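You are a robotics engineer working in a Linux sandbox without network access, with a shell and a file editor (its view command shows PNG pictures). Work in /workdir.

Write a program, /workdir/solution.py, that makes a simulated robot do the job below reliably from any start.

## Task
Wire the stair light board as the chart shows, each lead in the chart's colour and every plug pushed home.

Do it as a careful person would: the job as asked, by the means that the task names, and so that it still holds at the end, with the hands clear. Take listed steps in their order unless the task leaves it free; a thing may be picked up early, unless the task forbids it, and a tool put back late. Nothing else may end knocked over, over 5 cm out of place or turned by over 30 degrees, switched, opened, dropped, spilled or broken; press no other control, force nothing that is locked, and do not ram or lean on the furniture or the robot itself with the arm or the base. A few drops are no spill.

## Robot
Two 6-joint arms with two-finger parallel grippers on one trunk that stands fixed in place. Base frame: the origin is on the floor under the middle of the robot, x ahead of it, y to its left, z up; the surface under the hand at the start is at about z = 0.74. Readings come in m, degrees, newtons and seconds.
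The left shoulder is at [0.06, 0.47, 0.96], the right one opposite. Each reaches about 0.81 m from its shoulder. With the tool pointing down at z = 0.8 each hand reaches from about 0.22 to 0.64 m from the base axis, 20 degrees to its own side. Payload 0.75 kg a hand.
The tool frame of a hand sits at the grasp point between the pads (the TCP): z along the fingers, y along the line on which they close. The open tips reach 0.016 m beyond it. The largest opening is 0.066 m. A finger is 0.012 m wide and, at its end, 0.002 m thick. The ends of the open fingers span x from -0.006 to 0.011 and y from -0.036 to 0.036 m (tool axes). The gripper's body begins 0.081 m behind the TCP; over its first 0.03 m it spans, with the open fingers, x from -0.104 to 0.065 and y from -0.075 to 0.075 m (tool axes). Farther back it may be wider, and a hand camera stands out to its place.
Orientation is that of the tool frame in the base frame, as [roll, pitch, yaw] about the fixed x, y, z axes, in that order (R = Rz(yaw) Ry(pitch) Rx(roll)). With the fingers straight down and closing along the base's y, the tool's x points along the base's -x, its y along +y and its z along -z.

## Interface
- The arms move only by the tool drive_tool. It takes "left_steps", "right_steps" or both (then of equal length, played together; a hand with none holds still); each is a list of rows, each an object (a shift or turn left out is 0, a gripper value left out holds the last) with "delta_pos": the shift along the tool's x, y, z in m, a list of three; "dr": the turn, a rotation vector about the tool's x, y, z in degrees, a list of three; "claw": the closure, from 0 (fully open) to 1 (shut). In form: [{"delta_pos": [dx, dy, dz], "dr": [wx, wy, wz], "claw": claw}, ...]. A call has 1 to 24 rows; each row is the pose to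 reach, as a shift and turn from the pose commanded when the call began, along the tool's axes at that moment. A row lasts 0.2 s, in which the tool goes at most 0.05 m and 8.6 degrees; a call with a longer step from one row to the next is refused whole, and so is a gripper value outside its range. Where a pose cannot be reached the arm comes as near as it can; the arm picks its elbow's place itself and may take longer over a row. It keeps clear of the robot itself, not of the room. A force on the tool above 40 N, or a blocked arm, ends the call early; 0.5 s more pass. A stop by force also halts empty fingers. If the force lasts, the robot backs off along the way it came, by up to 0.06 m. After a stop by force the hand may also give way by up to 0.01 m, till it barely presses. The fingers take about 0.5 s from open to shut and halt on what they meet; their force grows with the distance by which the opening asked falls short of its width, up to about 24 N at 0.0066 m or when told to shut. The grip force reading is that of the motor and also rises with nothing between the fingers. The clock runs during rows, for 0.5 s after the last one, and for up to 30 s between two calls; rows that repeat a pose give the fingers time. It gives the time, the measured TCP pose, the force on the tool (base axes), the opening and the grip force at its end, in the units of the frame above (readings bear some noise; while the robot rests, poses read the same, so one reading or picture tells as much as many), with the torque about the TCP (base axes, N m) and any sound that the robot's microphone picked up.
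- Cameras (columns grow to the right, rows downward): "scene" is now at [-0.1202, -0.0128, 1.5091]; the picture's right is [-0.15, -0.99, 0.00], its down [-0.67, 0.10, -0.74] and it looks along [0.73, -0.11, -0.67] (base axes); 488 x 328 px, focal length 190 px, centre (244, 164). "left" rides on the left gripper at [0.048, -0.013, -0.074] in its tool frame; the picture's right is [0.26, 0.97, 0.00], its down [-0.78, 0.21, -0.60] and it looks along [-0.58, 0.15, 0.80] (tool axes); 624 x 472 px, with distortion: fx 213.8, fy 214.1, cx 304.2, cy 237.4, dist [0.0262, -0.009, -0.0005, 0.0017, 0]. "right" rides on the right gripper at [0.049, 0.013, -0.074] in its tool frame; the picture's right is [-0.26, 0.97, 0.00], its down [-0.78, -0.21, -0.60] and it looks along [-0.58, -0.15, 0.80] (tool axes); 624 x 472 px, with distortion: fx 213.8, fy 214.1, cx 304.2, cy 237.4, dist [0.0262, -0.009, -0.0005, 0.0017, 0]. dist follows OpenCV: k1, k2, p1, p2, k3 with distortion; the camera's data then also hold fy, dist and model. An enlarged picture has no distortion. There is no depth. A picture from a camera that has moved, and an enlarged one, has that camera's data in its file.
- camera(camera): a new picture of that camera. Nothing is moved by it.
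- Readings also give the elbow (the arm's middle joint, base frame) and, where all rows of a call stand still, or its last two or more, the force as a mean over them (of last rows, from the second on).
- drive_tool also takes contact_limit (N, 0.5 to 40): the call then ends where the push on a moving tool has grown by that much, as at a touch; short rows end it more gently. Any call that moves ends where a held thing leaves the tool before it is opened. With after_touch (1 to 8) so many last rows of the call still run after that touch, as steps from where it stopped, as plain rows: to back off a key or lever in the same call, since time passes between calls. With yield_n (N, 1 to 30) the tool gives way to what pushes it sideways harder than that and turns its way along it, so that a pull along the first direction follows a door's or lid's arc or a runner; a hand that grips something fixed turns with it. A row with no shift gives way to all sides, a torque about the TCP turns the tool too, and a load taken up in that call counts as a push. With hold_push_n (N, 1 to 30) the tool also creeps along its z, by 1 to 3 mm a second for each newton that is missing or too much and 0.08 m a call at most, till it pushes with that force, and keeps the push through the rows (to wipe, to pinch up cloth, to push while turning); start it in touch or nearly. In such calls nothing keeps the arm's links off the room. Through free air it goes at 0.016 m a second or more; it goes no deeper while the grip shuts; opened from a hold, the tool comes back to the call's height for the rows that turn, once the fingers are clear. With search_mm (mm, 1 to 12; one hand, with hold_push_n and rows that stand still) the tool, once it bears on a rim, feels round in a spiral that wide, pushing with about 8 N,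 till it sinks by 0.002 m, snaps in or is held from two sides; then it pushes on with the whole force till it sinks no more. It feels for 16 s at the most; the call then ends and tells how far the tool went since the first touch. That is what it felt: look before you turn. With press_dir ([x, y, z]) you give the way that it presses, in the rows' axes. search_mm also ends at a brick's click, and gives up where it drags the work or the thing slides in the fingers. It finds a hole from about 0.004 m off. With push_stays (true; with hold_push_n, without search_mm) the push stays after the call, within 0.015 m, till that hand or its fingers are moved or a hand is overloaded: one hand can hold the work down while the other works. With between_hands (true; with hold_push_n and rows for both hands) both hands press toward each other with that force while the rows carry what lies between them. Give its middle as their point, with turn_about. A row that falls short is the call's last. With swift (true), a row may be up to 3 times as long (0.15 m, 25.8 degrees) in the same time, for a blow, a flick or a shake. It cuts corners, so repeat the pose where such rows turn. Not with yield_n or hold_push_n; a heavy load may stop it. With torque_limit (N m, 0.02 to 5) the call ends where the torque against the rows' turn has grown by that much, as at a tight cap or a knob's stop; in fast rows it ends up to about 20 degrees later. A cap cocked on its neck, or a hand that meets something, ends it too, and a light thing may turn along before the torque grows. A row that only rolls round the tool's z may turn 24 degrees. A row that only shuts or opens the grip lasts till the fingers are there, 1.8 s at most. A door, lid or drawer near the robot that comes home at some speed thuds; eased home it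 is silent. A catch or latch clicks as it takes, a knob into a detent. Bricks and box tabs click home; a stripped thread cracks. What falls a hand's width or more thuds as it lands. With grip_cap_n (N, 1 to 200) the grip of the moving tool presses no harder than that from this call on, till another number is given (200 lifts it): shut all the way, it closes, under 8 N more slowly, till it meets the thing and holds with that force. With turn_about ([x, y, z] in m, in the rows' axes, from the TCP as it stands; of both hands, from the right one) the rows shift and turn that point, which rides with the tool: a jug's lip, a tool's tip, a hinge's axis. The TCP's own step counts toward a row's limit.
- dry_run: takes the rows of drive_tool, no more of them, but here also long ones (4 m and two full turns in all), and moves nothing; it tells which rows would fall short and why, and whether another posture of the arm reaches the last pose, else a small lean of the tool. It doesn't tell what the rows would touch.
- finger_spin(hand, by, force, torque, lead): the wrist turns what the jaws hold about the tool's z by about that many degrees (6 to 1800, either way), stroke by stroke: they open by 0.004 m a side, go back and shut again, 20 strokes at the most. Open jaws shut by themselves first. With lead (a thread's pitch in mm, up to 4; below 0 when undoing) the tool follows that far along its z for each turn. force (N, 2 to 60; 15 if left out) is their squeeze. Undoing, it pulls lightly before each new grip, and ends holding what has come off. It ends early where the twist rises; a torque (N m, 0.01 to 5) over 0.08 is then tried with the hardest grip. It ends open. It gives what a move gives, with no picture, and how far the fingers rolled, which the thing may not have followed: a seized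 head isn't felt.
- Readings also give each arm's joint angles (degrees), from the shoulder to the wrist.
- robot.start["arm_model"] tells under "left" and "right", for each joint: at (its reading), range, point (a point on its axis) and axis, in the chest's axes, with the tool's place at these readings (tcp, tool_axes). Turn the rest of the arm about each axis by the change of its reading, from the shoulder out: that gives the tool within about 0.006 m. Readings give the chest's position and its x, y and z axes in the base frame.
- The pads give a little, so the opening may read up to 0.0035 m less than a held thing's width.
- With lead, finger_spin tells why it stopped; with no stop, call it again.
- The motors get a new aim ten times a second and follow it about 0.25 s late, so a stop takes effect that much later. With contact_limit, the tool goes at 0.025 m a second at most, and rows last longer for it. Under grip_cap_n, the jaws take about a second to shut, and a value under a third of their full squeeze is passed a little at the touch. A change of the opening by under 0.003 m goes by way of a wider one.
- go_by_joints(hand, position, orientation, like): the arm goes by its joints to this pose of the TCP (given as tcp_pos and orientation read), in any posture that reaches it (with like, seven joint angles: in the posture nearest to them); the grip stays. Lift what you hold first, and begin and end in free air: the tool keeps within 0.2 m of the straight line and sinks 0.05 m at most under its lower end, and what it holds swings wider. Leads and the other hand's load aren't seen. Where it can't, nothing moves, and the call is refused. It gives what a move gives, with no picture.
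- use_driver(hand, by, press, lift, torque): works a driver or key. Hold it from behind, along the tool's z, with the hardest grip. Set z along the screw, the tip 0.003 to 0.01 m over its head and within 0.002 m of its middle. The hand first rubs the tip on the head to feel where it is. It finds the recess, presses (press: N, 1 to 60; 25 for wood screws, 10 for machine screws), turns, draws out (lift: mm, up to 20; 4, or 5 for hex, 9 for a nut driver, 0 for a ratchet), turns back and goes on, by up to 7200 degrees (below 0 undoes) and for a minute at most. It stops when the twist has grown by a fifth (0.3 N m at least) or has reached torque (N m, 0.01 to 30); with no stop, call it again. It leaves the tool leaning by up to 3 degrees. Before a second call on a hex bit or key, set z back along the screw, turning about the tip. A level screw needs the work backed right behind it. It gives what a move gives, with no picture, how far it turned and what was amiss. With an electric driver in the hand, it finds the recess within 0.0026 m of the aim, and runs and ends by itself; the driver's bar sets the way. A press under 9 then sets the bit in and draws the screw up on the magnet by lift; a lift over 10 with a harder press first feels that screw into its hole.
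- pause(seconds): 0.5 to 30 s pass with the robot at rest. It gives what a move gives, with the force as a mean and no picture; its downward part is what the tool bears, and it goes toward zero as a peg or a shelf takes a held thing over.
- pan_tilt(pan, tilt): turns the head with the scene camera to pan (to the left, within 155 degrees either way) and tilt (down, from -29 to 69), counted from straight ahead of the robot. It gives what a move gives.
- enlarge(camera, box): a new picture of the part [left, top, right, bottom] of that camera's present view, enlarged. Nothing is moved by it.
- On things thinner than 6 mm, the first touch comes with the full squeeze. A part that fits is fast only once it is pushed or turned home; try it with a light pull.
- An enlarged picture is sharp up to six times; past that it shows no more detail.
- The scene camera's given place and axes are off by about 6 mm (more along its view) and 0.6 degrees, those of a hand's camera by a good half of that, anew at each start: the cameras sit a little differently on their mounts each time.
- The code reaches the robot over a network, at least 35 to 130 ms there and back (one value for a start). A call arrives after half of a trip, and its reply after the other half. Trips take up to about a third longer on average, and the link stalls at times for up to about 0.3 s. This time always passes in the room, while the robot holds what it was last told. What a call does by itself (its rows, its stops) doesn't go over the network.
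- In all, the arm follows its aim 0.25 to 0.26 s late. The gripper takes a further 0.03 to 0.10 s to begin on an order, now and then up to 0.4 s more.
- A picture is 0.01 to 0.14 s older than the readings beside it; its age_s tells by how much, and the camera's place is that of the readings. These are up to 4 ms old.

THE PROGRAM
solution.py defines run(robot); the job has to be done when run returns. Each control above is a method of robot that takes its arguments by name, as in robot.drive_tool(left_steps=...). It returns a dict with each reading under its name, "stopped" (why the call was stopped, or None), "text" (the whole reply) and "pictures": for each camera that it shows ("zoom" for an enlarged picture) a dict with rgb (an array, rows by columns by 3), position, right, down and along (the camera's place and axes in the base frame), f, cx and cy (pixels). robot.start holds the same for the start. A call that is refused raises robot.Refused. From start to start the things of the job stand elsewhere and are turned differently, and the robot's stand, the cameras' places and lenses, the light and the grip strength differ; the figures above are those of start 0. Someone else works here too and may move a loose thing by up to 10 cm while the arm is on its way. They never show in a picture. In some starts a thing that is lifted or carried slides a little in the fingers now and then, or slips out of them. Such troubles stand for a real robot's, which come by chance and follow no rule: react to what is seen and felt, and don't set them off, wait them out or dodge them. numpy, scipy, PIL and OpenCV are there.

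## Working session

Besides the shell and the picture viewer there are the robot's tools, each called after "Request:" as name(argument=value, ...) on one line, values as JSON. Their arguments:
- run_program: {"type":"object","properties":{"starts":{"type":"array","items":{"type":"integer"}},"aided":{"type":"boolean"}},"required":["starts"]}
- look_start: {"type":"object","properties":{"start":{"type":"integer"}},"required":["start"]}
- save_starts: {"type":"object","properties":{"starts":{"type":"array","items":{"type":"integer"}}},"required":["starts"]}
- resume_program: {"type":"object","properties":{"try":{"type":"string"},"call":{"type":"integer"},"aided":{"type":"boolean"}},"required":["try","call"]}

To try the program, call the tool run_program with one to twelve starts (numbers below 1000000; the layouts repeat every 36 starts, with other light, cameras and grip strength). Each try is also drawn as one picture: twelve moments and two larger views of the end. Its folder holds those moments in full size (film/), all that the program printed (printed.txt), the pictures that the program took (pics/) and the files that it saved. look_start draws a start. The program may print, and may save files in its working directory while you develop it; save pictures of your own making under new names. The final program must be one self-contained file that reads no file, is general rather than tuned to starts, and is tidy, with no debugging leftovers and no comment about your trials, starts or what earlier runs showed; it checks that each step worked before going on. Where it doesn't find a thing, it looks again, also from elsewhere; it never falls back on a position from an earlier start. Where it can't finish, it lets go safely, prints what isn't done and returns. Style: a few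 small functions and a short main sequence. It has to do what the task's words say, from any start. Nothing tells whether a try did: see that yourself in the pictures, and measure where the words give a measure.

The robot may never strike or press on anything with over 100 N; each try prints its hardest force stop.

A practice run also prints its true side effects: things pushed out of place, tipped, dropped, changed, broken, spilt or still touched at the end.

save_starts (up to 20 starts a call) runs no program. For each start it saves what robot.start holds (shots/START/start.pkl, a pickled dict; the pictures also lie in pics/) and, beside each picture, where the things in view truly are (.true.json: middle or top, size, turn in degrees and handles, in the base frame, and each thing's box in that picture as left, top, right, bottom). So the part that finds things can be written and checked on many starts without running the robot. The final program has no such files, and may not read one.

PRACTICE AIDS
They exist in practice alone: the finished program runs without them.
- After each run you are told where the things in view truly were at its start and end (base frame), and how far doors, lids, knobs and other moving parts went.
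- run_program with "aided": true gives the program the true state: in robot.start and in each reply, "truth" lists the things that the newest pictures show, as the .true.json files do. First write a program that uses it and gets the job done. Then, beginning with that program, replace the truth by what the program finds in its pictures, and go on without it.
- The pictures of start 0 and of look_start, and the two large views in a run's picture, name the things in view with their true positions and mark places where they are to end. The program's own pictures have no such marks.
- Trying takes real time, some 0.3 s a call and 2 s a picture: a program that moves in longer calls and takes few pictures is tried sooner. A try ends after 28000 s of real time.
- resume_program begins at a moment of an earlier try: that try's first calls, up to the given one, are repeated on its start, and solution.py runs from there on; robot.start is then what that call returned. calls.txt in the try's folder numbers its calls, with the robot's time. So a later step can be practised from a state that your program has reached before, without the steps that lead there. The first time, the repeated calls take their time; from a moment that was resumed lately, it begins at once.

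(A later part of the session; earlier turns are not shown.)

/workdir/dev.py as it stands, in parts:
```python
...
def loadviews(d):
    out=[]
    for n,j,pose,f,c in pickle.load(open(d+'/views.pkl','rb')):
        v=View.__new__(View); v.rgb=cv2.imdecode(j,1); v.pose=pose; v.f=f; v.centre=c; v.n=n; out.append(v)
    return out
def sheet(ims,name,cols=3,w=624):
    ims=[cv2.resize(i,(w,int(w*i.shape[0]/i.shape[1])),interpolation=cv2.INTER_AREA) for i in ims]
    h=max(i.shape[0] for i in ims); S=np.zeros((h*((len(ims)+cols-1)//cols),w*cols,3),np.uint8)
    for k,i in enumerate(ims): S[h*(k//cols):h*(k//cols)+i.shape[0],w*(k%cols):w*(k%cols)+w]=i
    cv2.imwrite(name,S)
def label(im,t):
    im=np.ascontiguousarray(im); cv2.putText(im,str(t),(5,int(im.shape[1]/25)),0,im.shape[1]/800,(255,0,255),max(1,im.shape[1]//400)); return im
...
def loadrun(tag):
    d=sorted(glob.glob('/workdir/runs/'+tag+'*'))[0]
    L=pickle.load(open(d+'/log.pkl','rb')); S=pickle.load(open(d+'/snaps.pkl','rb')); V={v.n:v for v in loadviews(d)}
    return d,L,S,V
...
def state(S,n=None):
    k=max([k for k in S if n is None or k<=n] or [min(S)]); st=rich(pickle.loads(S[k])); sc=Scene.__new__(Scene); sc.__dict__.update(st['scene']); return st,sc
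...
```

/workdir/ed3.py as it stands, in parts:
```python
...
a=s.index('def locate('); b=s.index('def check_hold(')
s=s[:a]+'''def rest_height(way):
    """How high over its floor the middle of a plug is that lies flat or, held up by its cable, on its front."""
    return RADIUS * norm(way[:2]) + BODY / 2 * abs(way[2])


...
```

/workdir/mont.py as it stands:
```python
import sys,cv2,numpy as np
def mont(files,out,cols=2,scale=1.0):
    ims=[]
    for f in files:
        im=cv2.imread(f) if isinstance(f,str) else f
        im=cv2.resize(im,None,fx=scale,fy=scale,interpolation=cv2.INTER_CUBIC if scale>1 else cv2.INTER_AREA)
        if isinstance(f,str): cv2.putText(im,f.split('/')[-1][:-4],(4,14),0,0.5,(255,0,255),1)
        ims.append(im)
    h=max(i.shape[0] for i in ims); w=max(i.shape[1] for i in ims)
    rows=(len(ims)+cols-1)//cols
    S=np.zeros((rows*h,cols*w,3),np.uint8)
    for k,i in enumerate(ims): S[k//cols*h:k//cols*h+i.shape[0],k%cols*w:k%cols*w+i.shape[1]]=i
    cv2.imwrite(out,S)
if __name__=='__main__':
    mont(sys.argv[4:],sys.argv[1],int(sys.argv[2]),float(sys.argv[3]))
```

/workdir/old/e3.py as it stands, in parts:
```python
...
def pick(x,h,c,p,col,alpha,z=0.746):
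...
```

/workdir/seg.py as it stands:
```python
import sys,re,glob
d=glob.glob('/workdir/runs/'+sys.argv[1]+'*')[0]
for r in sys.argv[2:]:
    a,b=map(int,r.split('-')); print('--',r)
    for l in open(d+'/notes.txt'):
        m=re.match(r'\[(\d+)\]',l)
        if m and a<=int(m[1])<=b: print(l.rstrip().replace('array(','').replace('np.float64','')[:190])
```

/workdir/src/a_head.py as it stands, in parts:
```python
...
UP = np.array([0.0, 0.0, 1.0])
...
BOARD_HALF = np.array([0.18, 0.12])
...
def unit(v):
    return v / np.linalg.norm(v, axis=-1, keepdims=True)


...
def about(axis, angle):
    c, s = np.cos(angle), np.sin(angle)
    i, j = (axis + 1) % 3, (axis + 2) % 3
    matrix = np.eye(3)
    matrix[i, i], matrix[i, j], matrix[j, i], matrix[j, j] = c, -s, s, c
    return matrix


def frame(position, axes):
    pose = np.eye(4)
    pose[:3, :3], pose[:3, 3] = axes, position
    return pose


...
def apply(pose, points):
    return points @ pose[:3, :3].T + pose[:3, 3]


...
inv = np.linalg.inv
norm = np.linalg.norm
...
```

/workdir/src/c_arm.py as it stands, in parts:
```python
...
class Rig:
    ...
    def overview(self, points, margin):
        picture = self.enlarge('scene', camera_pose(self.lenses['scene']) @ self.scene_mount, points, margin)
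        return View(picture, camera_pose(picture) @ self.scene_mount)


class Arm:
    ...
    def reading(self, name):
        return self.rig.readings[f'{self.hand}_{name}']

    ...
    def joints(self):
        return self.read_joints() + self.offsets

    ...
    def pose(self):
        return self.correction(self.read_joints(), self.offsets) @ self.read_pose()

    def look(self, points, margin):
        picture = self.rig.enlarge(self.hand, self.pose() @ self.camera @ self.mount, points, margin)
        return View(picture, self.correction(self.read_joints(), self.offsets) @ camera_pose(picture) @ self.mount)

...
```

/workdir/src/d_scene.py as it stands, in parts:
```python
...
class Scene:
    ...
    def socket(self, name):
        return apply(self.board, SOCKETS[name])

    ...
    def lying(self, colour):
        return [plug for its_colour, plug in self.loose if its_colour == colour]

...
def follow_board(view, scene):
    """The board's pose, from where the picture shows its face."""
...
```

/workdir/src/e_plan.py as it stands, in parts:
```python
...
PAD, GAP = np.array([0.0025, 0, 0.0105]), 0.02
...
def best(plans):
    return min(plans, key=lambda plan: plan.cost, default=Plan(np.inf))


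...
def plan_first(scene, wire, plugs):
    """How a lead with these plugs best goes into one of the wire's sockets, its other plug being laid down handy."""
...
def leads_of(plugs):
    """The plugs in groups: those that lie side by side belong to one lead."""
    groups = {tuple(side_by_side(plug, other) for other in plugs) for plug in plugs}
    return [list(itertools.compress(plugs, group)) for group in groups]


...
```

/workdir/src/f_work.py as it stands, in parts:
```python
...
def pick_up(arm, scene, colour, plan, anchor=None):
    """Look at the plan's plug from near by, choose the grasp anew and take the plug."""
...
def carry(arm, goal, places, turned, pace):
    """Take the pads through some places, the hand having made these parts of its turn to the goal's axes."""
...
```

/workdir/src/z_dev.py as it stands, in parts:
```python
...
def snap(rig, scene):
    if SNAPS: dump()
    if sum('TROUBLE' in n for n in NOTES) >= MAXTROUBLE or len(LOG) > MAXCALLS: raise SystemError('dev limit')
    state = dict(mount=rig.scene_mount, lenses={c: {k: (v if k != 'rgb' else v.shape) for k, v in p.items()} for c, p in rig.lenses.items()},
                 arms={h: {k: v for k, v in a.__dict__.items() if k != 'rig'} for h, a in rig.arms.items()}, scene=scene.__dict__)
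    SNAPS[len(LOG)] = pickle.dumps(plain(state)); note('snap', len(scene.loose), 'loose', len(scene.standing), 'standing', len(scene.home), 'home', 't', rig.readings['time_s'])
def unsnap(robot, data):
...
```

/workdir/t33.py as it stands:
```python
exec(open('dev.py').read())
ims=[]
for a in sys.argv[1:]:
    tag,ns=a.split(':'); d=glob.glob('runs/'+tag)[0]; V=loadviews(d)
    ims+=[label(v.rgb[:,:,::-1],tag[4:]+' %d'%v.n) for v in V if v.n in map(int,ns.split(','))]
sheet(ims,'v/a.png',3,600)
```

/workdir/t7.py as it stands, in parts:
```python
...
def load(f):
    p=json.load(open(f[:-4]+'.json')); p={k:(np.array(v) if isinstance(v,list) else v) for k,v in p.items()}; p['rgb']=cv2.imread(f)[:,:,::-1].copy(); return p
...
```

View /workdir/v/a.png

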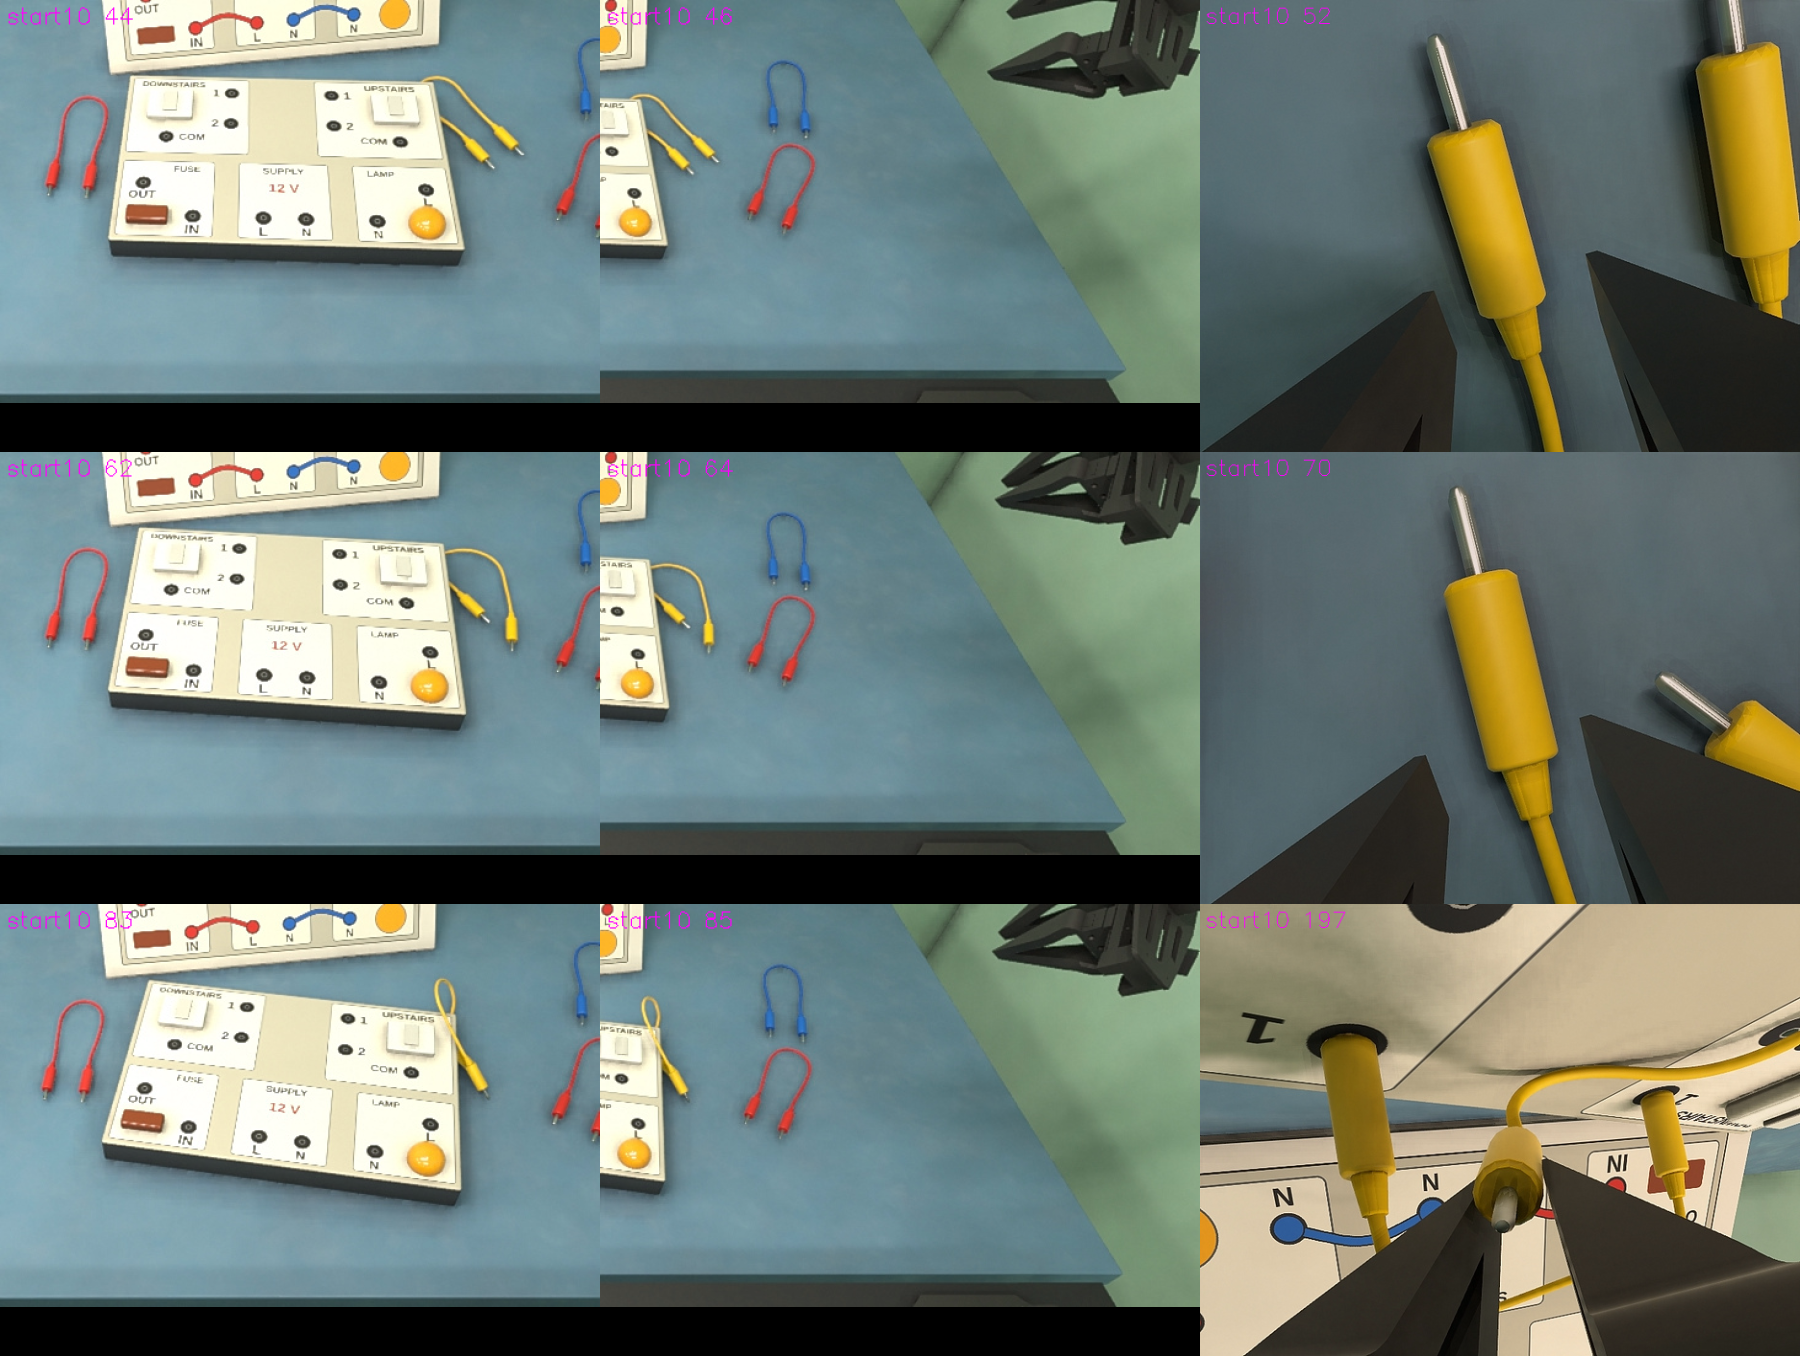

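```bash
cd /workdir && python3 - <<'E'
import json,numpy as np
d=json.load(open('shots/10/pics/000_scene.true.json'))
for t in d:
    if 'plug' not in t['name'] and 'socket' not in t['name']: print(str(t)[:330])
E
```

```text
Traceback (most recent call last):
  File "<stdin>", line 4, in <module>
TypeError: string indices must be integers, not 'str'
```

```bash
cd /workdir && python3 - <<'E'
import json,numpy as np
d=json.load(open('shots/10/pics/000_scene.true.json'))
print(d.keys())
for t in d['things']:
    if 'plug' not in t['name'] and 'socket' not in t['name']: print(str(t)[:330])
E
```

```text
dict_keys(['time_s', 'things'])
{'name': 'red lead', 'centre': [0.567, 0.153, 0.743], 'corners': [[0.61, 0.167, 0.742], [0.512, 0.178, 0.746], [0.509, 0.136, 0.746], [0.607, 0.134, 0.742]], 'top_z': 0.746, 'box': [189, 116, 201, 132]}
{'name': 'red lead', 'centre': [0.505, -0.442, 0.743], 'corners': [[0.55, -0.45, 0.742], [0.468, -0.394, 0.746], [0.446, -0.43, 0.746], [0.532, -0.478, 0.742]], 'top_z': 0.746}
{'name': 'yellow lead', 'centre': [0.408, 0.283, 0.743], 'corners': [[0.451, 0.276, 0.742], [0.441, 0.31, 0.742], [0.348, 0.285, 0.746], [0.361, 0.245, 0.746]], 'top_z': 0.746, 'box': [156, 147, 171, 167]}
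{'name': 'yellow lead', 'centre': [0.603, -0.286, 0.743], 'corners': [[0.646, -0.285, 0.742], [0.631, -0.254, 0.742], [0.543, -0.292, 0.746], [0.562, -0.33, 0.746]], 'top_z': 0.746}
{'name': 'red lead', 'centre': [0.587, 0.306, 0.743], 'corners': [[0.631, 0.313, 0.742], [0.537, 0.34, 0.746], [0.527, 0.3, 0.746], [0.623, 0.28, 0.742]], 'top_z': 0.746, 'box': [152, 116, 169, 133]}
{'name': 'wiring board', 'centre': [0.494, -0.077, 0.767], 'size': [0.36, 0.24, 0.054], 'yaw': -92.0, 'tilt': 0, 'foot_top_z': [0.74, 0.794], 'box': [204, 105, 293, 156]}
```

```bash
cd /workdir && cat > t39.py <<'E'
exec(open('dev.py').read())
def sd(p,half):
    q=np.abs(p)-half; return norm(np.maximum(q,0),axis=-1)+np.minimum(q.max(-1),0)
for s in range(36):
    T={}
    for c in ('scene','left','right'):
        for t in json.load(open(f'shots/{s}/pics/000_{c}.true.json'))['things']: T[(t['name'],tuple(t['centre']))]=t
    T=list(T.values()); b=[t for t in T if t['name']=='wiring board'][0]
    B=frame(b['centre'],about(2,np.radians(b['yaw'])))
    out=[]; polys=[]
    for t in T:
        if 'lead' in t['name']:
            c=np.array(t['corners']); pts=np.concatenate([np.linspace(c[i],c[(i+1)%4],30) for i in range(4)])
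            dist=sd(apply(inv(B),pts)[:,:2],BOARD_HALF).min(); polys.append(pts)
            if dist<0.012: out.append((t['name'],round(dist*1000),t['top_z']))
    ll=min(norm(a[:,None,:2]-b_[None,:,:2],axis=-1).min() for a,b_ in itertools.combinations(polys,2))
    print(s,len(polys),out,'lead-lead',round(ll*1000),set(t['name'] for t in T if not any(w in t['name'] for w in ('lead','plug','socket','wiring board'))))
E
python3 t39.py
```

```text
0 5 [] lead-lead 36 set()Traceback (most recent call last):
  File "/workdir/t39.py", line 8, in <module>
    T=list(T.values()); b=[t for t in T if t['name']=='wiring board'][0]
                          ~~~~~~~~~~~~~~~~~~~~~~~~~~~~~~~~~~~~~~~~~~~^^^
IndexError: list index out of range
```

```bash
cd /workdir && python3 - <<'E'
s=open('t39.py').read()
s=s.replace("b=[t for t in T if t['name']=='wiring board'][0]","b=[t for t in T if t['name']=='wiring board']\n    if not b: print(s,'no board');continue\n    b=b[0]")
open('t39.py','w').write(s)
E
python3 t39.py
```

```text
0 5 [] lead-lead 36 set()
1 no board
2 no board
3 no board
4 no board
5 6 [] lead-lead 0 set()
6 6 [('red lead', 6, 0.746)] lead-lead 16 set()
7 no board
8 5 [] lead-lead 23 set()
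9 no board
10 5 [('yellow lead', 3, 0.746)] lead-lead 80 set()
11 no board
12 no board
13 6 [] lead-lead 28 set()
14 no board
15 no board
16 no board
17 no board
18 no board
19 no board
20 no board
21 no board
22 6 [] lead-lead 14 set()
23 no board
24 3 [] lead-lead 81 set()
25 no board
26 5 [('red lead', 0, 0.746)] lead-lead 1 set()
27 no board
28 no board
29 6 [('red lead', -7, 0.746)] lead-lead 4 set()
30 no board
31 no board
32 no board
33 no board
34 6 [] lead-lead 97 set()
35 no board
```

```bash
cd /workdir && python3 seg.py 024_start10 160-187; python3 t33.py 024_start10:161,166,168,171,175,178,181,185,187; python3 - <<'E'
exec(open('/workdir/dev.py').read())
d,L,S,V=loadrun('024_start10')
for n in (44,46,57,62,64,78,83,85,161,185,193,207):
    for t in L[n-1][2].get('truth') or []:
        if (t['name'].startswith('yellow') and t['centre'][1]<-0.2) or 'board' in t['name']: print(n,t['name'],t['centre'],t.get('corners'),t.get('tilt'),t.get('yaw'),t.get('foot_top_z'))
E
```

```text
-- 160-187
[163] board 0.95 0.0
[166] snap 8 loose 2 standing 2 home t 241.8
[182] PLAN 3.4 right [ 0.479 -0.308  0.746] th70 g0 (1.1) -> upstairs 2 b50 sw0 (1.9) L[-30. -30.]
[185] locate [-1.3  8.6  8.3] [-0.69 -0.47 -0.55] 0.8 TRUE d[-5. -5. -2.] z0.755 tilt 57/57
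[187] locate [ 0.1 -0.  -0.7] [-0.69 -0.47 -0.54] 0.96 TRUE d[-5. -5. -3.] z0.755 tilt 57/57
44 yellow lead [0.603, -0.286, 0.743] [[0.646, -0.285, 0.742], [0.631, -0.254, 0.742], [0.543, -0.292, 0.746], [0.562, -0.33, 0.746]] None None None
44 yellow plug [0.521, -0.304, 0.746] None 90 -63.0 [0.74, 0.752]
44 yellow plug [0.54, -0.341, 0.746] None 90 -63.0 [0.74, 0.752]
46 yellow lead [0.603, -0.286, 0.743] [[0.646, -0.285, 0.742], [0.631, -0.254, 0.742], [0.543, -0.292, 0.746], [0.562, -0.33, 0.746]] None None None
46 yellow plug [0.521, -0.304, 0.746] None 90 -63.0 [0.74, 0.752]
46 yellow plug [0.54, -0.341, 0.746] None 90 -63.0 [0.74, 0.752]
57 yellow lead [0.573, -0.309, 0.743] [[0.601, -0.272, 0.742], [0.538, -0.285, 0.746], [0.504, -0.336, 0.748], [0.599, -0.334, 0.742]] None None None
57 yellow plug [0.517, -0.297, 0.746] None 92 -60.0 [0.737, 0.756]
57 yellow plug [0.48, -0.331, 0.747] None 87 -100.0 [0.738, 0.756]
57 wiring board [0.487, -0.081, 0.767] None 0 -95.0 [0.74, 0.794]
62 yellow lead [0.573, -0.309, 0.743] [[0.601, -0.272, 0.742], [0.538, -0.285, 0.746], [0.504, -0.336, 0.748], [0.599, -0.334, 0.742]] None None None
62 yellow plug [0.517, -0.297, 0.746] None 92 -60.0 [0.737, 0.756]
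62 yellow plug [0.48, -0.331, 0.747] None 87 -100.0 [0.738, 0.756]
64 yellow lead [0.573, -0.309, 0.743] [[0.601, -0.272, 0.742], [0.538, -0.285, 0.746], [0.504, -0.336, 0.748], [0.599, -0.334, 0.742]] None None None
64 yellow plug [0.517, -0.297, 0.746] None 92 -60.0 [0.737, 0.756]
64 yellow plug [0.48, -0.331, 0.747] None 87 -100.0 [0.738, 0.756]
78 yellow lead [0.56, -0.274, 0.775] [[0.592, -0.268, 0.799], [0.497, -0.285, 0.769], [0.497, -0.285, 0.769], [0.595, -0.289, 0.765]] None None None
78 yellow plug [0.51, -0.291, 0.749] None 101 107.0 [0.736, 0.762]
78 yellow plug [0.481, -0.296, 0.756] None 56 -72.0 [0.734, 0.777]
78 wiring board [0.472, -0.087, 0.767] None 0 -99.0 [0.74, 0.794]
83 yellow lead [0.56, -0.274, 0.775] [[0.592, -0.268, 0.799], [0.497, -0.285, 0.769], [0.497, -0.285, 0.769], [0.595, -0.289, 0.765]] None None None
83 yellow plug [0.51, -0.291, 0.749] None 101 107.0 [0.736, 0.762]
83 yellow plug [0.481, -0.296, 0.756] None 56 -72.0 [0.734, 0.777]
85 yellow lead [0.56, -0.274, 0.775] [[0.592, -0.268, 0.799], [0.497, -0.285, 0.769], [0.497, -0.285, 0.769], [0.595, -0.289, 0.765]] None None None
85 yellow plug [0.51, -0.291, 0.749] None 101 107.0 [0.736, 0.762]
85 yellow plug [0.481, -0.296, 0.756] None 56 -72.0 [0.734, 0.777]
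161 yellow lead [0.56, -0.274, 0.775] [[0.592, -0.268, 0.799], [0.497, -0.285, 0.769], [0.497, -0.285, 0.769], [0.595, -0.289, 0.765]] None None None
161 yellow plug [0.51, -0.291, 0.749] None 102 106.0 [0.736, 0.763]
161 yellow plug [0.481, -0.296, 0.755] None 57 -72.0 [0.734, 0.777]
185 yellow lead [0.56, -0.274, 0.775] [[0.592, -0.268, 0.799], [0.497, -0.285, 0.769], [0.497, -0.285, 0.769], [0.595, -0.289, 0.765]] None None None
185 yellow plug [0.51, -0.291, 0.749] None 102 106.0 [0.736, 0.763]
185 yellow plug [0.481, -0.296, 0.755] None 57 -72.0 [0.734, 0.777]
185 wiring board [0.472, -0.087, 0.767] None 0 -99.0 [0.74, 0.794]
193 wiring board [0.461, -0.091, 0.767] None 0 -103.0 [0.74, 0.794]
207 yellow plug [0.401, -0.203, 0.785] None 77 70.0 [0.772, 0.799]
207 yellow plug [0.41, -0.224, 0.786] None 70 -94.0 [0.769, 0.803]
```

View /workdir/v/a.png

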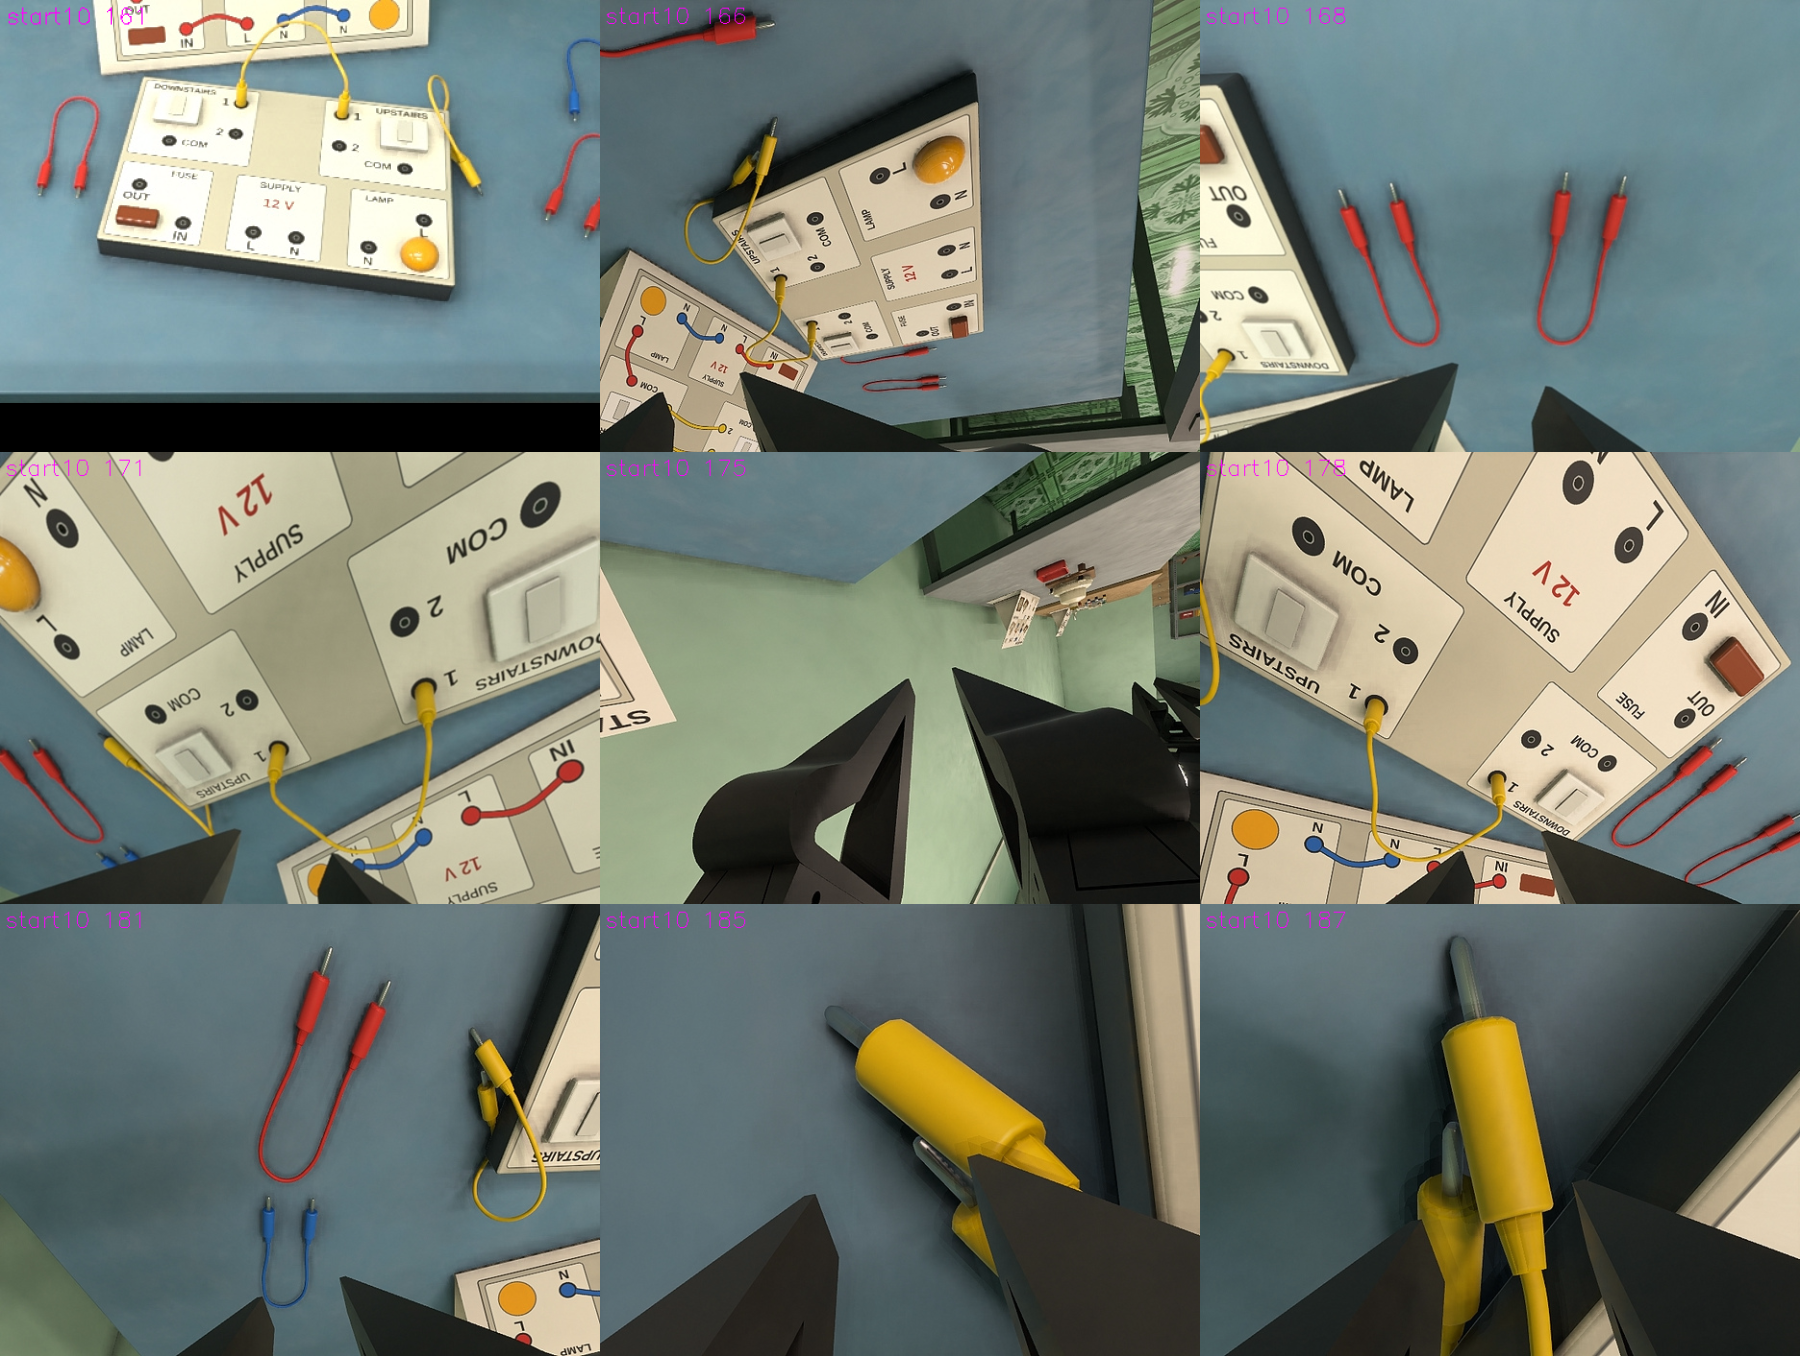

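```bash
cd /workdir && cat build.py src/x_swing.py; ls; sed -n 50,60p runs/024_start10/calls.txt | cut -c1-150
```

```text
import sys,glob,base64,zlib,re
parts=[open(f).read() for f in sorted(glob.glob('src/[a-h]_*.py'))]
args=sys.argv[1:]
if args and args[0]=='final':
    src='\n'.join(parts); src=re.sub(r'(?m)^ *(note|snap)\(.*\n','',src); src=re.sub(r'\n{4,}','\n\n\n',src)
else:
    src='\n'.join(parts)+open('src/z_dev.py').read()
    for a in args:
        if a.endswith('.pkl'): src+='\nSNAP=%r\n'%base64.b64encode(zlib.compress(open(a,'rb').read())).decode()
        else: src+=open(a).read()
compile(src,'solution.py','exec'); open('solution.py','w').write(src)
MAXTROUBLE, MAXCALLS = 7, 1000
def hang(arm, scene, plan):
    for k in range(22):
        pad = apply(arm.pose(), PAD); B = np.array([plan.seat.across, np.cross(UP, plan.seat.across), UP])
        note(arm.rig.readings['time_s'], [(mm(B @ (t['centre'] - pad)).round(), t['tilt']) for t in arm.rig.readings.get('truth') or [] if 'plug' in t['name'] and t['centre'][2] > 0.83 and norm(t['centre'] - pad) > 0.04])
        arm.rig.call('pause', seconds=0.5)
    raise SystemError('stop')
brief.sh
build.py
cal_res.pkl
dev.py
e1.py
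e2.py
ed1.py
ed2.py
ed3.py
ed4.py
ed5.py
heldset.py
mont.py
odd.sh
old
pics
runs
seg.py
shots
show.py
solution.py
src
start0
sub.py
t1.py
t10.py
t11.py
t12.py
t13.py
t14.py
t15.py
t16.py
t17.py
t18.py
t19.py
t2.py
t20.py
t21.py
t22.py
t22b.py
t23.py
t24.py
t25.py
t26.py
t27.py
t28.py
t3.py
t30.py
t31.py
t32.py
t33.py
t34.py
t35.py
t36.py
t37.py
t38.py
t39.py
t4.py
t5.py
t6.py
t7.py
t8.py
t9.py
tools_sheet.py
v
wall.py
50 85.2 s drive_tool
51 89.5 s drive_tool
52 89.6 s enlarge
53 91.0 s drive_tool
54 92.0 s drive_tool
55 93.2 s drive_tool
56 94.2 s drive_tool
57 97.0 s drive_tool
58 97.7 s drive_tool
59 98.7 s drive_tool
60 99.8 s drive_tool
```

```bash
cd /workdir && python3 - <<'E'
import pickle
S=pickle.load(open('runs/024_start10/snaps.pkl','rb')); open('v/snap.pkl','wb').write(S[49])
E
cat > src/x_drag.py <<'E'
MAXTROUBLE, MAXCALLS = 7, 1000
def _run(robot):
    rig, scene = unsnap(robot, zlib.decompress(base64.b64decode(SNAP)))
    wire = scene.wires[0]
    plan = best(plan_first(scene, wire, lead) for lead in leads_of(scene.lying(wire.colour)))
    arm = rig.arms[plan.pick.hand]
    pick_up(arm, scene, wire.colour, plan)
    start = apply(arm.pose(), PAD); q = arm.joints()
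    def show(k):
        rig.overview(start, 0.3); arm.look(scene.socket('upstairs COM'), 0.15)
        print(k, arm.reading('width'), arm.reading('force'), [(t['name'][:8], t['centre'], t.get('yaw')) for t in rig.readings['truth'] if 'board' in t['name'] or (t['name'] == 'yellow plug' and t['centre'][1] < -0.2)])
    show(0)
    for k in (0.04, 0.07, 0.09, 0.11, 0.13, 0.16):
        carry(arm, q, [start + k * unit(scene.board[:3, 0] + 0.5 * scene.board[:3, 1]) + 0.025 * UP], [0], 0.02)
        show(k)
    carry(arm, q, [apply(arm.pose(), PAD) + 0.25 * UP], [0], 0.03)
    show('up')
E
python3 build.py v/snap.pkl src/x_drag.py
```

```text
(no output)
```

Request:
resume_program(try="024_start10", call=49, aided=true)

```text
start 10: the program ran to its end; ended at 98 s after 29 calls; force stops 0; side effects: yellow lead b is still touched; picture: runs/025_start10/film.png
truly, at the start (base frame, m): red lead middle [0.567, 0.153, 0.743]; red plug middle [0.487, 0.18, 0.746], turned -94.0 degrees; red plug middle [0.484, 0.138, 0.746], turned -94.0 degrees; red lead middle [0.505, -0.442, 0.743]; red plug middle [0.447, -0.381, 0.746], turned -122.0 degrees; red plug middle [0.425, -0.417, 0.746], turned -122.0 degrees; yellow lead middle [0.408, 0.283, 0.743]; yellow plug middle [0.324, 0.277, 0.746], turned -71.0 degrees; yellow plug middle [0.338, 0.237, 0.746], turned -71.0 degrees; yellow lead middle [0.603, -0.286, 0.743]; yellow plug middle [0.521, -0.304, 0.746], turned -63.0 degrees; yellow plug middle [0.54, -0.341, 0.746], turned -63.0 degrees; red lead middle [0.587, 0.306, 0.743]; red plug middle [0.513, 0.346, 0.746], turned -104.0 degrees; red plug middle [0.503, 0.306, 0.746], turned -104.0 degrees; wiring board middle [0.494, -0.077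, 0.767], turned -92.0 degrees
truly, at the end (base frame, m): red lead middle [0.567, 0.153, 0.743]; red plug middle [0.487, 0.18, 0.746], turned -94.0 degrees; red plug middle [0.484, 0.138, 0.746], turned -94.0 degrees; red lead middle [0.505, -0.442, 0.743]; red plug middle [0.447, -0.381, 0.746], turned -122.0 degrees; red plug middle [0.425, -0.417, 0.746], turned -122.0 degrees; yellow lead middle [0.408, 0.283, 0.743]; yellow plug middle [0.324, 0.277, 0.746], turned -71.0 degrees; yellow plug middle [0.338, 0.237, 0.746], turned -71.0 degrees; yellow lead middle [0.648, -0.431, 0.938]; yellow plug middle [0.63, -0.422, 0.809], turned -124.0 degrees; yellow plug middle [0.598, -0.482, 1.025], turned -60.0 degrees; red lead middle [0.587, 0.306, 0.743]; blue lead middle [0.67, -0.487, 0.743]; blue plug middle [0.597, -0.446, 0.746], turned -105.0 degrees; blue plug middle [0.586, -0.487, 0.746], turned -105.0 degrees
0 0.0106 [3.2, 0.8, 6.5] [('yellow p', [0.521, -0.304, 0.746], -63.0), ('yellow p', [0.54, -0.339, 0.747], -63.0)]
0.04 0.0106 [1.8, -0.2, -5.8] [('yellow p', [0.521, -0.303, 0.746], -63.0), ('yellow p', [0.554, -0.375, 0.766], -64.0)]
0.07 0.0106 [-12.9, -1.0, 1.9] [('yellow p', [0.521, -0.303, 0.746], -63.0), ('yellow p', [0.567, -0.402, 0.772], -64.0)]
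0.09 0.0106 [-13.9, -0.2, 1.7] [('yellow p', [0.521, -0.303, 0.746], -63.0), ('yellow p', [0.575, -0.416, 0.772], -64.0)]
0.11 0.0106 [-14.6, 1.9, 1.1] [('yellow p', [0.521, -0.303, 0.746], -63.0), ('yellow p', [0.583, -0.425, 0.771], -62.0)]
0.13 0.0106 [-15.1, -0.4, 2.1] [('yellow p', [0.536, -0.29, 0.749], 26.0), ('yellow p', [0.592, -0.462, 0.771], -63.0)]
0.16 0.0106 [-16.1, 1.4, 2.2] [('yellow p', [0.556, -0.295, 0.746], -123.0), ('yellow p', [0.605, -0.485, 0.772], -62.0)]
up 0.0106 [-9.6, 0.4, -2.4] [('yellow p', [0.63, -0.422, 0.806], -126.0), ('yellow p', [0.598, -0.482, 1.024], -60.0)]
0 troubles 29 calls 77 s
```

```bash
cd /workdir && python3 - <<'E'
exec(open('/workdir/dev.py').read())
d,L,S,V=loadrun('024_start10'); st,sc=state(S,49)
V=loadviews('runs/025_start10'); print([v.n for v in V])
note=lambda *a:print(*a); mm=lambda v:np.round(1000*v,1)
for v in V[1::2]:
    follow_board(v,sc)
sheet([label(v.rgb[:,:,::-1],v.n) for v in V[1::2]],'v/a.png',4,460)
E
```

```text
[3, 7, 8, 10, 11, 13, 14, 16, 17, 19, 20, 22, 23, 25, 26, 28, 29]
board 0.83 1.0 
board 0.83 1.0 
board 0.83 1.0 
board 0.83 1.0 
board 0.83 1.0 
board 0.83 1.0 
board 0.83 1.0 
board 0.83 1.0 
```

View /workdir/v/a.png

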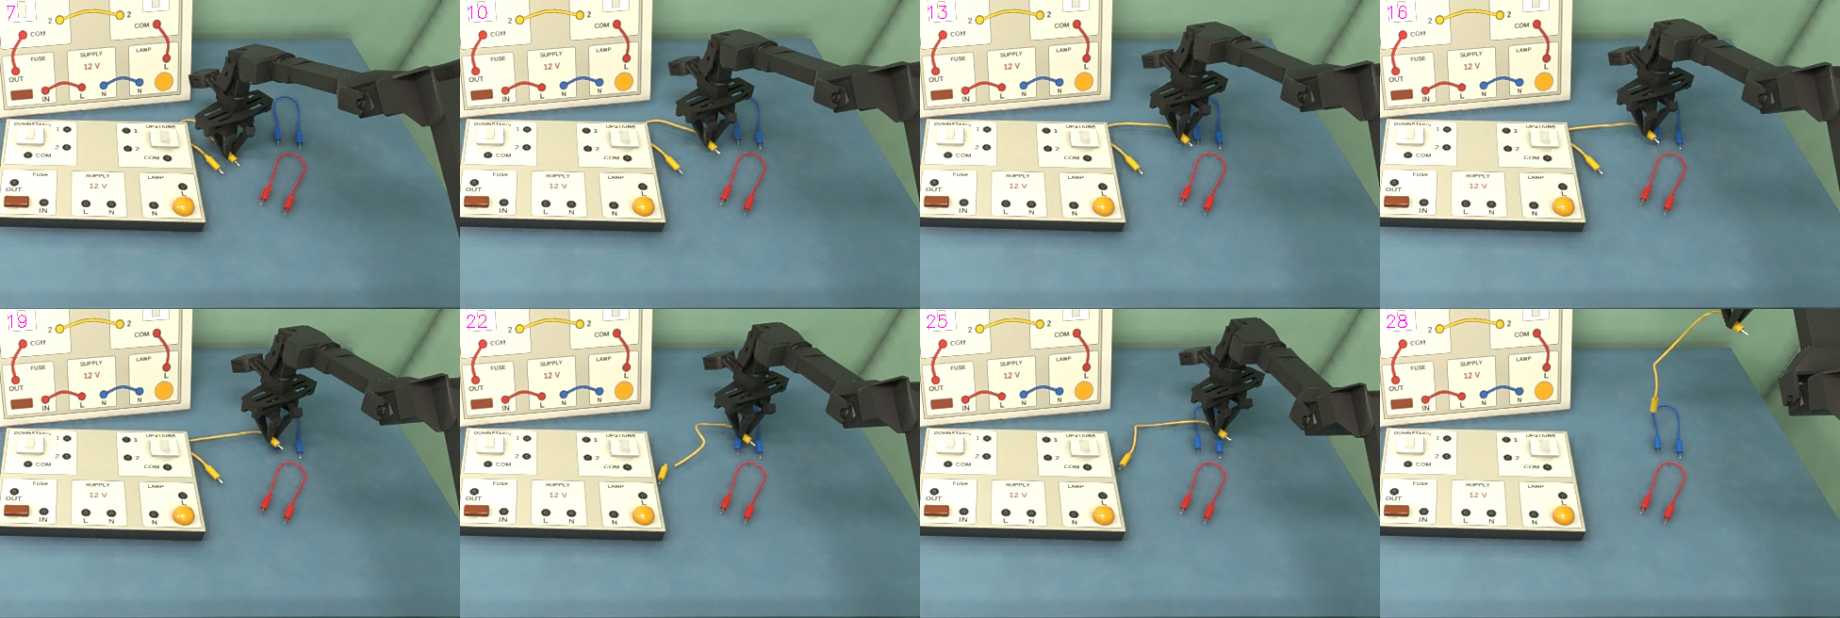

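```bash
cd /workdir && cat heldset.py; ls runs | tr '\n' ' '; python3 seg.py 024_start19 240-256 285-300 330-340; python3 seg.py 024_start10 420-470 | cut -c1-130
```

```text
exec(open('/workdir/dev.py').read())
import re
def heldset(tag):
    d,L,S,V=loadrun(tag); st,sc=state(S); N=open(d+'/notes.txt').read(); out=[]
    B=[t for l in L for t in l[2].get('truth') or [] if 'board' in t['name']]; B=B[0] if B else dict(centre=[0.466,0.036]); gauge=sc.board[:3,3]-[*B['centre'][:2],BOARD_Z]
    for m in re.finditer(r'\[(\d+)\] held \[(.*?)\] th (\S+)',N):
        n=int(m[1]); v=V[n]; h,T=tool_of(st,L,v); pad=apply(T,PAD)
        t=min([t for t in L[n-1][2]['truth'] if 'plug' in t['name']],key=lambda t:norm(t['centre']+gauge-pad))
        ths=np.radians(np.arange(10,120,.5)); ways=np.c_[np.sin(ths),0*ths,np.cos(ths)]; tilt=np.degrees(np.arccos(-(ways@T[:3,:3].T)[:,2])); k=tilt.argmin()
        cands=[ths[:k+1][np.abs(tilt[:k+1]-t['tilt']).argmin()],ths[k:][np.abs(tilt[k:]-t['tilt']).argmin()]]
        out.append(dict(n=n,v=v,T=T,hand=h,colour=t['name'].split()[0],c=apply(inv(T),t['centre']+gauge),cands=np.degrees(cands),tilt=t['tilt'],est=float(m[3]),mid=np.array(m[2].split(),float)/1000,yaw=t['yaw'],cam=st['arms'][h]['camera']@st['arms'][h]['mount']))
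    return out
if __name__=='__main__':
    for r in heldset('017'): print(r['n'],r['hand'],r['cands'].round(),r['est'],r['tilt'],r['yaw'],(r['c']*1000).round(1),r['mid']*1000)
002_start1 004_start0 005_start0 006_start16 007_start1 007_start2 007_start3 007_start4 008_start22 008_start5 008_start6 009_start6 010_start6 011_start6 012_start6 013_start6 014_start6 015_start6 016_start6 017_start6 018_start0 018_start7 018_start8 019_start7 020_start7 021_start0 021_start16 021_start22 021_start6 021_start7 021_start8 022_start22 022_start8 023_start0 023_start16 023_start22 023_start8 024_start10 024_start12 024_start19 024_start25 024_start29 024_start33 025_start10 -- 240-256
[240] set in [ 0.4  2.1 -1.6] TRUE d[  3. -99.   8.] z0.789 tilt 1/37
[247] vaulted 0.1
[248] held [ 1.3 -2.6 13.7] th 52 piv [ 1.  -3.3] [0.38, 0.36, 0.11, 0.31, 0.19, 0.28, 0.3, 0.41, 0.09, 0.25, 0.09, 0.05, 0.09, 0.11, 0.04, 0.1, 0.06, 0.07, 0.12, 0.11, 0.12] TRUE d[   1. -1
[248] stood [ -0.6  -7.2 -17. ] 12.0
[249] pull 0 [-1.6 -1.   3.9] [4.5, 8.1, -7.0]
[250] pull 4 [ 2.   0.2 14.7] [1.5, 4.5, -5.0]
[252] held [ 2.2 -2.6 16.4] th 26 piv [ 5.2 -2.8] [0.27, -0.02, 0.25, 0.19, 0.13, 0.25, 0.23, 0.07, -0.02, -0.02, -0.05, 0.0, 0.33, 0.02, 0.12, 0.15, 0.03, 0.15] TRUE d[   2. -112.   20.] z0
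[252] TROUBLE the blue plug was not made out between the fingers
[253] pull 0 [ 0.3 -0.5  3.2] [3.2, 6.5, -6.1]
[254] pull 4 [ 0.4  0.9 12. ] [1.4, 4.9, -5.8]
[254] PUT DOWN 6.0 right [ 0.324 -0.036  0.783] th80 g0 (0.2)
-- 285-300
[290] vaulted -2.1
[291] held [-8.  -0.4  2.4] th 53 piv [-13.3   0. ] [0.51, 0.6, 0.23, 0.06, 0.05, 0.24, 0.43, 0.24, 0.29, -0.0, 0.05, 0.18, 0.22, 0.33, 0.21, 0.12, 0.35, 0.39, 0.25, 0.27, 0.18] TRUE d[   0.
[291] stood [ 0.6 -2.4  1. ] 2.0
[292] push 1 [ 0.5 -1.8 13.3] 2.4 [-3.1, -7.0, 5.5] TRUE d[  -0. -119.   12.] z0.789 tilt 1/1
[293] push 4 [ 0.5 -2.   9.2] 6.5 [-4.6, -7.9, 10.6] TRUE d[  -0. -119.    8.] z0.789 tilt 1/1
[294] push 8 [ 0.9 -1.5  9.1] 6.6 [-7.0, -18.1, 26.1] TRUE d[   0. -118.    8.] z0.789 tilt 1/1
[295] push 11 [ 0.9 -1.4  8.9] 6.8 [-8.5, -19.5, 27.2] TRUE d[   0. -118.    8.] z0.789 tilt 1/1
[296] push 14 [ 1.2 -1.2  9.1] 6.6 [-8.0, -19.1, 32.7] TRUE d[   0. -118.    8.] z0.789 tilt 1/1
[297] STOPPED stopped in row 1 (right hand): the force on the tool passed its limit at 41 N (the readings are from after the stop); the commanded pose is now the measured one
[297] TROUBLE stopped in row 1 (right hand): the force on the tool passed its limit at 41 N (the readings are from after the stop); the commanded pose is now the measured one
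[298] pull 0 [0.3 0.6 9. ] [3.4, 4.5, -8.3]
[299] pull 4 [ 2.7  4.5 28.4] [3.8, 4.6, -6.9]
[299] PUT DOWN 6.7 right [ 0.324 -0.036  0.783] th80 g0 (0.2)
-- 330-340
[330] set in [0.6 2.  0.6] TRUE d[  -5. -101.   10.] z0.789 tilt 1/35
[337] vaulted 2.3
[338] held [ 1.8 -1.6 12.6] th 94 piv [-0.7 -2.1] [0.09, -0.02, 0.18, 0.17, 0.33, 0.31, 0.01, 0.06, -0.04, 0.07, 0.15, 0.19, -0.0, 0.09, 0.21, -0.04, 0.16, 0.16, 0.1, 0.17, 0.13] TRUE d[  -0
[338] TROUBLE the blue plug was not made out between the fingers
[339] pull 0 [-0.7 -1.6  2.8] [4.6, 4.7, -7.0]
[340] pull 4 [-0.   0.6 11.6] [4.6, 4.1, -6.6]
-- 420-470
[423] over [0.5 1.2 2.8] [-0.8 -0.6 -0. ]
[424] set in [ 0.6  1.3 -2.1] TRUE d[ -8. -41.   8.] z0.789 tilt 0/18
[425] set in [ 1.   1.1 -2.2] TRUE d[ -7. -41.   8.] z0.789 tilt 0/18
[426] set in [ 0.8  1.1 -2.2] TRUE d[ -7. -41.   8.] z0.789 tilt 0/18
[431] vaulted 0.2
[432] held [ 5.4  0.6 14.2] th 74 piv [ 3.8 -2.7] [0.5, 0.48, 0.37, 0.67, 0.65, 0.63, 0.42, 0.43, 0.33, 0.5, 0.36, 0.3, 0.37, 0.4,
[432] stood [-8.  -7.8 -2.2] 19.0
[433] pull 0 [-1.  -0.9  4.3] [1.0, 2.2, -8.0]
[434] pull 4 [ 0.2  0.4 12.7] [2.2, 5.1, -6.4]
[436] held [ 4.4  0.6 15. ] th 74 piv [ 3.1 -3.8] [0.67, 0.67, 0.65, 0.59, 0.49, 0.57, 0.38, 0.48, 0.35, 0.33, 0.42, 0.36, 0.17, 0
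[436] socket [-0.   0.1  0.1] 0.65 tip [ 1.8  0.4 12.3]
[438] over [1.3 0.7 1.9] [-0.8 -0.6 -0. ]
[439] set in [-0.   2.  -0.2] TRUE d[ -8. -40.  10.] z0.789 tilt 0/18
[440] set in [-0.9  1.5 -2. ] TRUE d[ -9. -40.   8.] z0.789 tilt 0/19
[441] set in [-1.   1.4 -2.1] TRUE d[ -9. -41.   8.] z0.789 tilt 0/19
[446] vaulted 0.4
[447] held [ 5.   0.6 14.7] th 73 piv [ 3.7 -3.2] [0.6, 0.6, 0.4, 0.67, 0.56, 0.65, 0.52, 0.59, 0.32, 0.4, 0.39, 0.31, 0.41, 0.36,
[447] stood [-7.4 -6.9 -2.8] 18.0
[448] pull 0 [-1.2 -0.9  5.6] [4.0, 5.6, -7.3]
[449] pull 4 [ 0.2  0.6 15.3] [-0.6, -0.2, -7.5]
[451] held [ 5.3  0.7 14.2] th 74 piv [ 3.7 -2.9] [0.76, 0.78, 0.74] TRUE d[ -6. -42.  26.] z0.789 tilt 0/19
[451] socket [ 0.3  0.  -0.4] 0.85 tip [ 1.4 -0.6 15.6]
[452] over [1.3 0.  2.5] [-0.8 -0.6 -0. ]
[453] set in [ 1.3  1.  -2.2] TRUE d[ -6. -41.   8.] z0.789 tilt 0/19
[454] set in [ 1.5  1.8 -2.1] TRUE d[ -6. -40.   8.] z0.789 tilt 0/19
[455] set in [ 1.   0.6 -2.1] TRUE d[ -6. -42.   8.] z0.789 tilt 0/19
[460] vaulted 0.8
[461] held [ 2.9  0.5 15.2] th 61 piv [ 2.7 -4. ] [0.77, 0.74, 0.74, 0.65, 0.63, 0.65] TRUE d[-13. -46.  10.] z0.789 tilt 0/6
[461] stood [-0.9 -0.9 -1.6] 6.0
[462] push 1 [ 0.5 -0.2 29.9] 1.7 [-1.3, -1.8, 10.1] TRUE d[-14. -47.  10.] z0.789 tilt 0/2
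[463] push 4 [ 0.9  0.4 29.8] 1.8 [-3.4, -5.4, 13.8] TRUE d[-13. -47.   9.] z0.789 tilt 0/2
[464] held [ 2.9  0.5 15.2] th 61 piv [ 2.6 -3.9] [0.77, 0.78, 0.72] TRUE d[-14. -47.  10.] z0.789 tilt 0/2
[464] pushed False 1.8
[465] pull 0 [-0.4 -0.5  4.6] [2.4, 5.3, -7.6]
[466] pull 4 [ 0.6  1.4 15. ] [2.5, 5.1, -8.3]
[466] TROUBLE the blue plug did not go into supply N
[467] pull 0 [ 0.3 -0.1  5.4] [2.5, 5.9, -7.9]
[468] pull 4 [ 0.1  1.6 15.4] [1.8, 5.4, -8.1]
[468] PUT DOWN 3.7 right [ 0.438 -0.222  0.78 ] th80 g0 (0.1)
```

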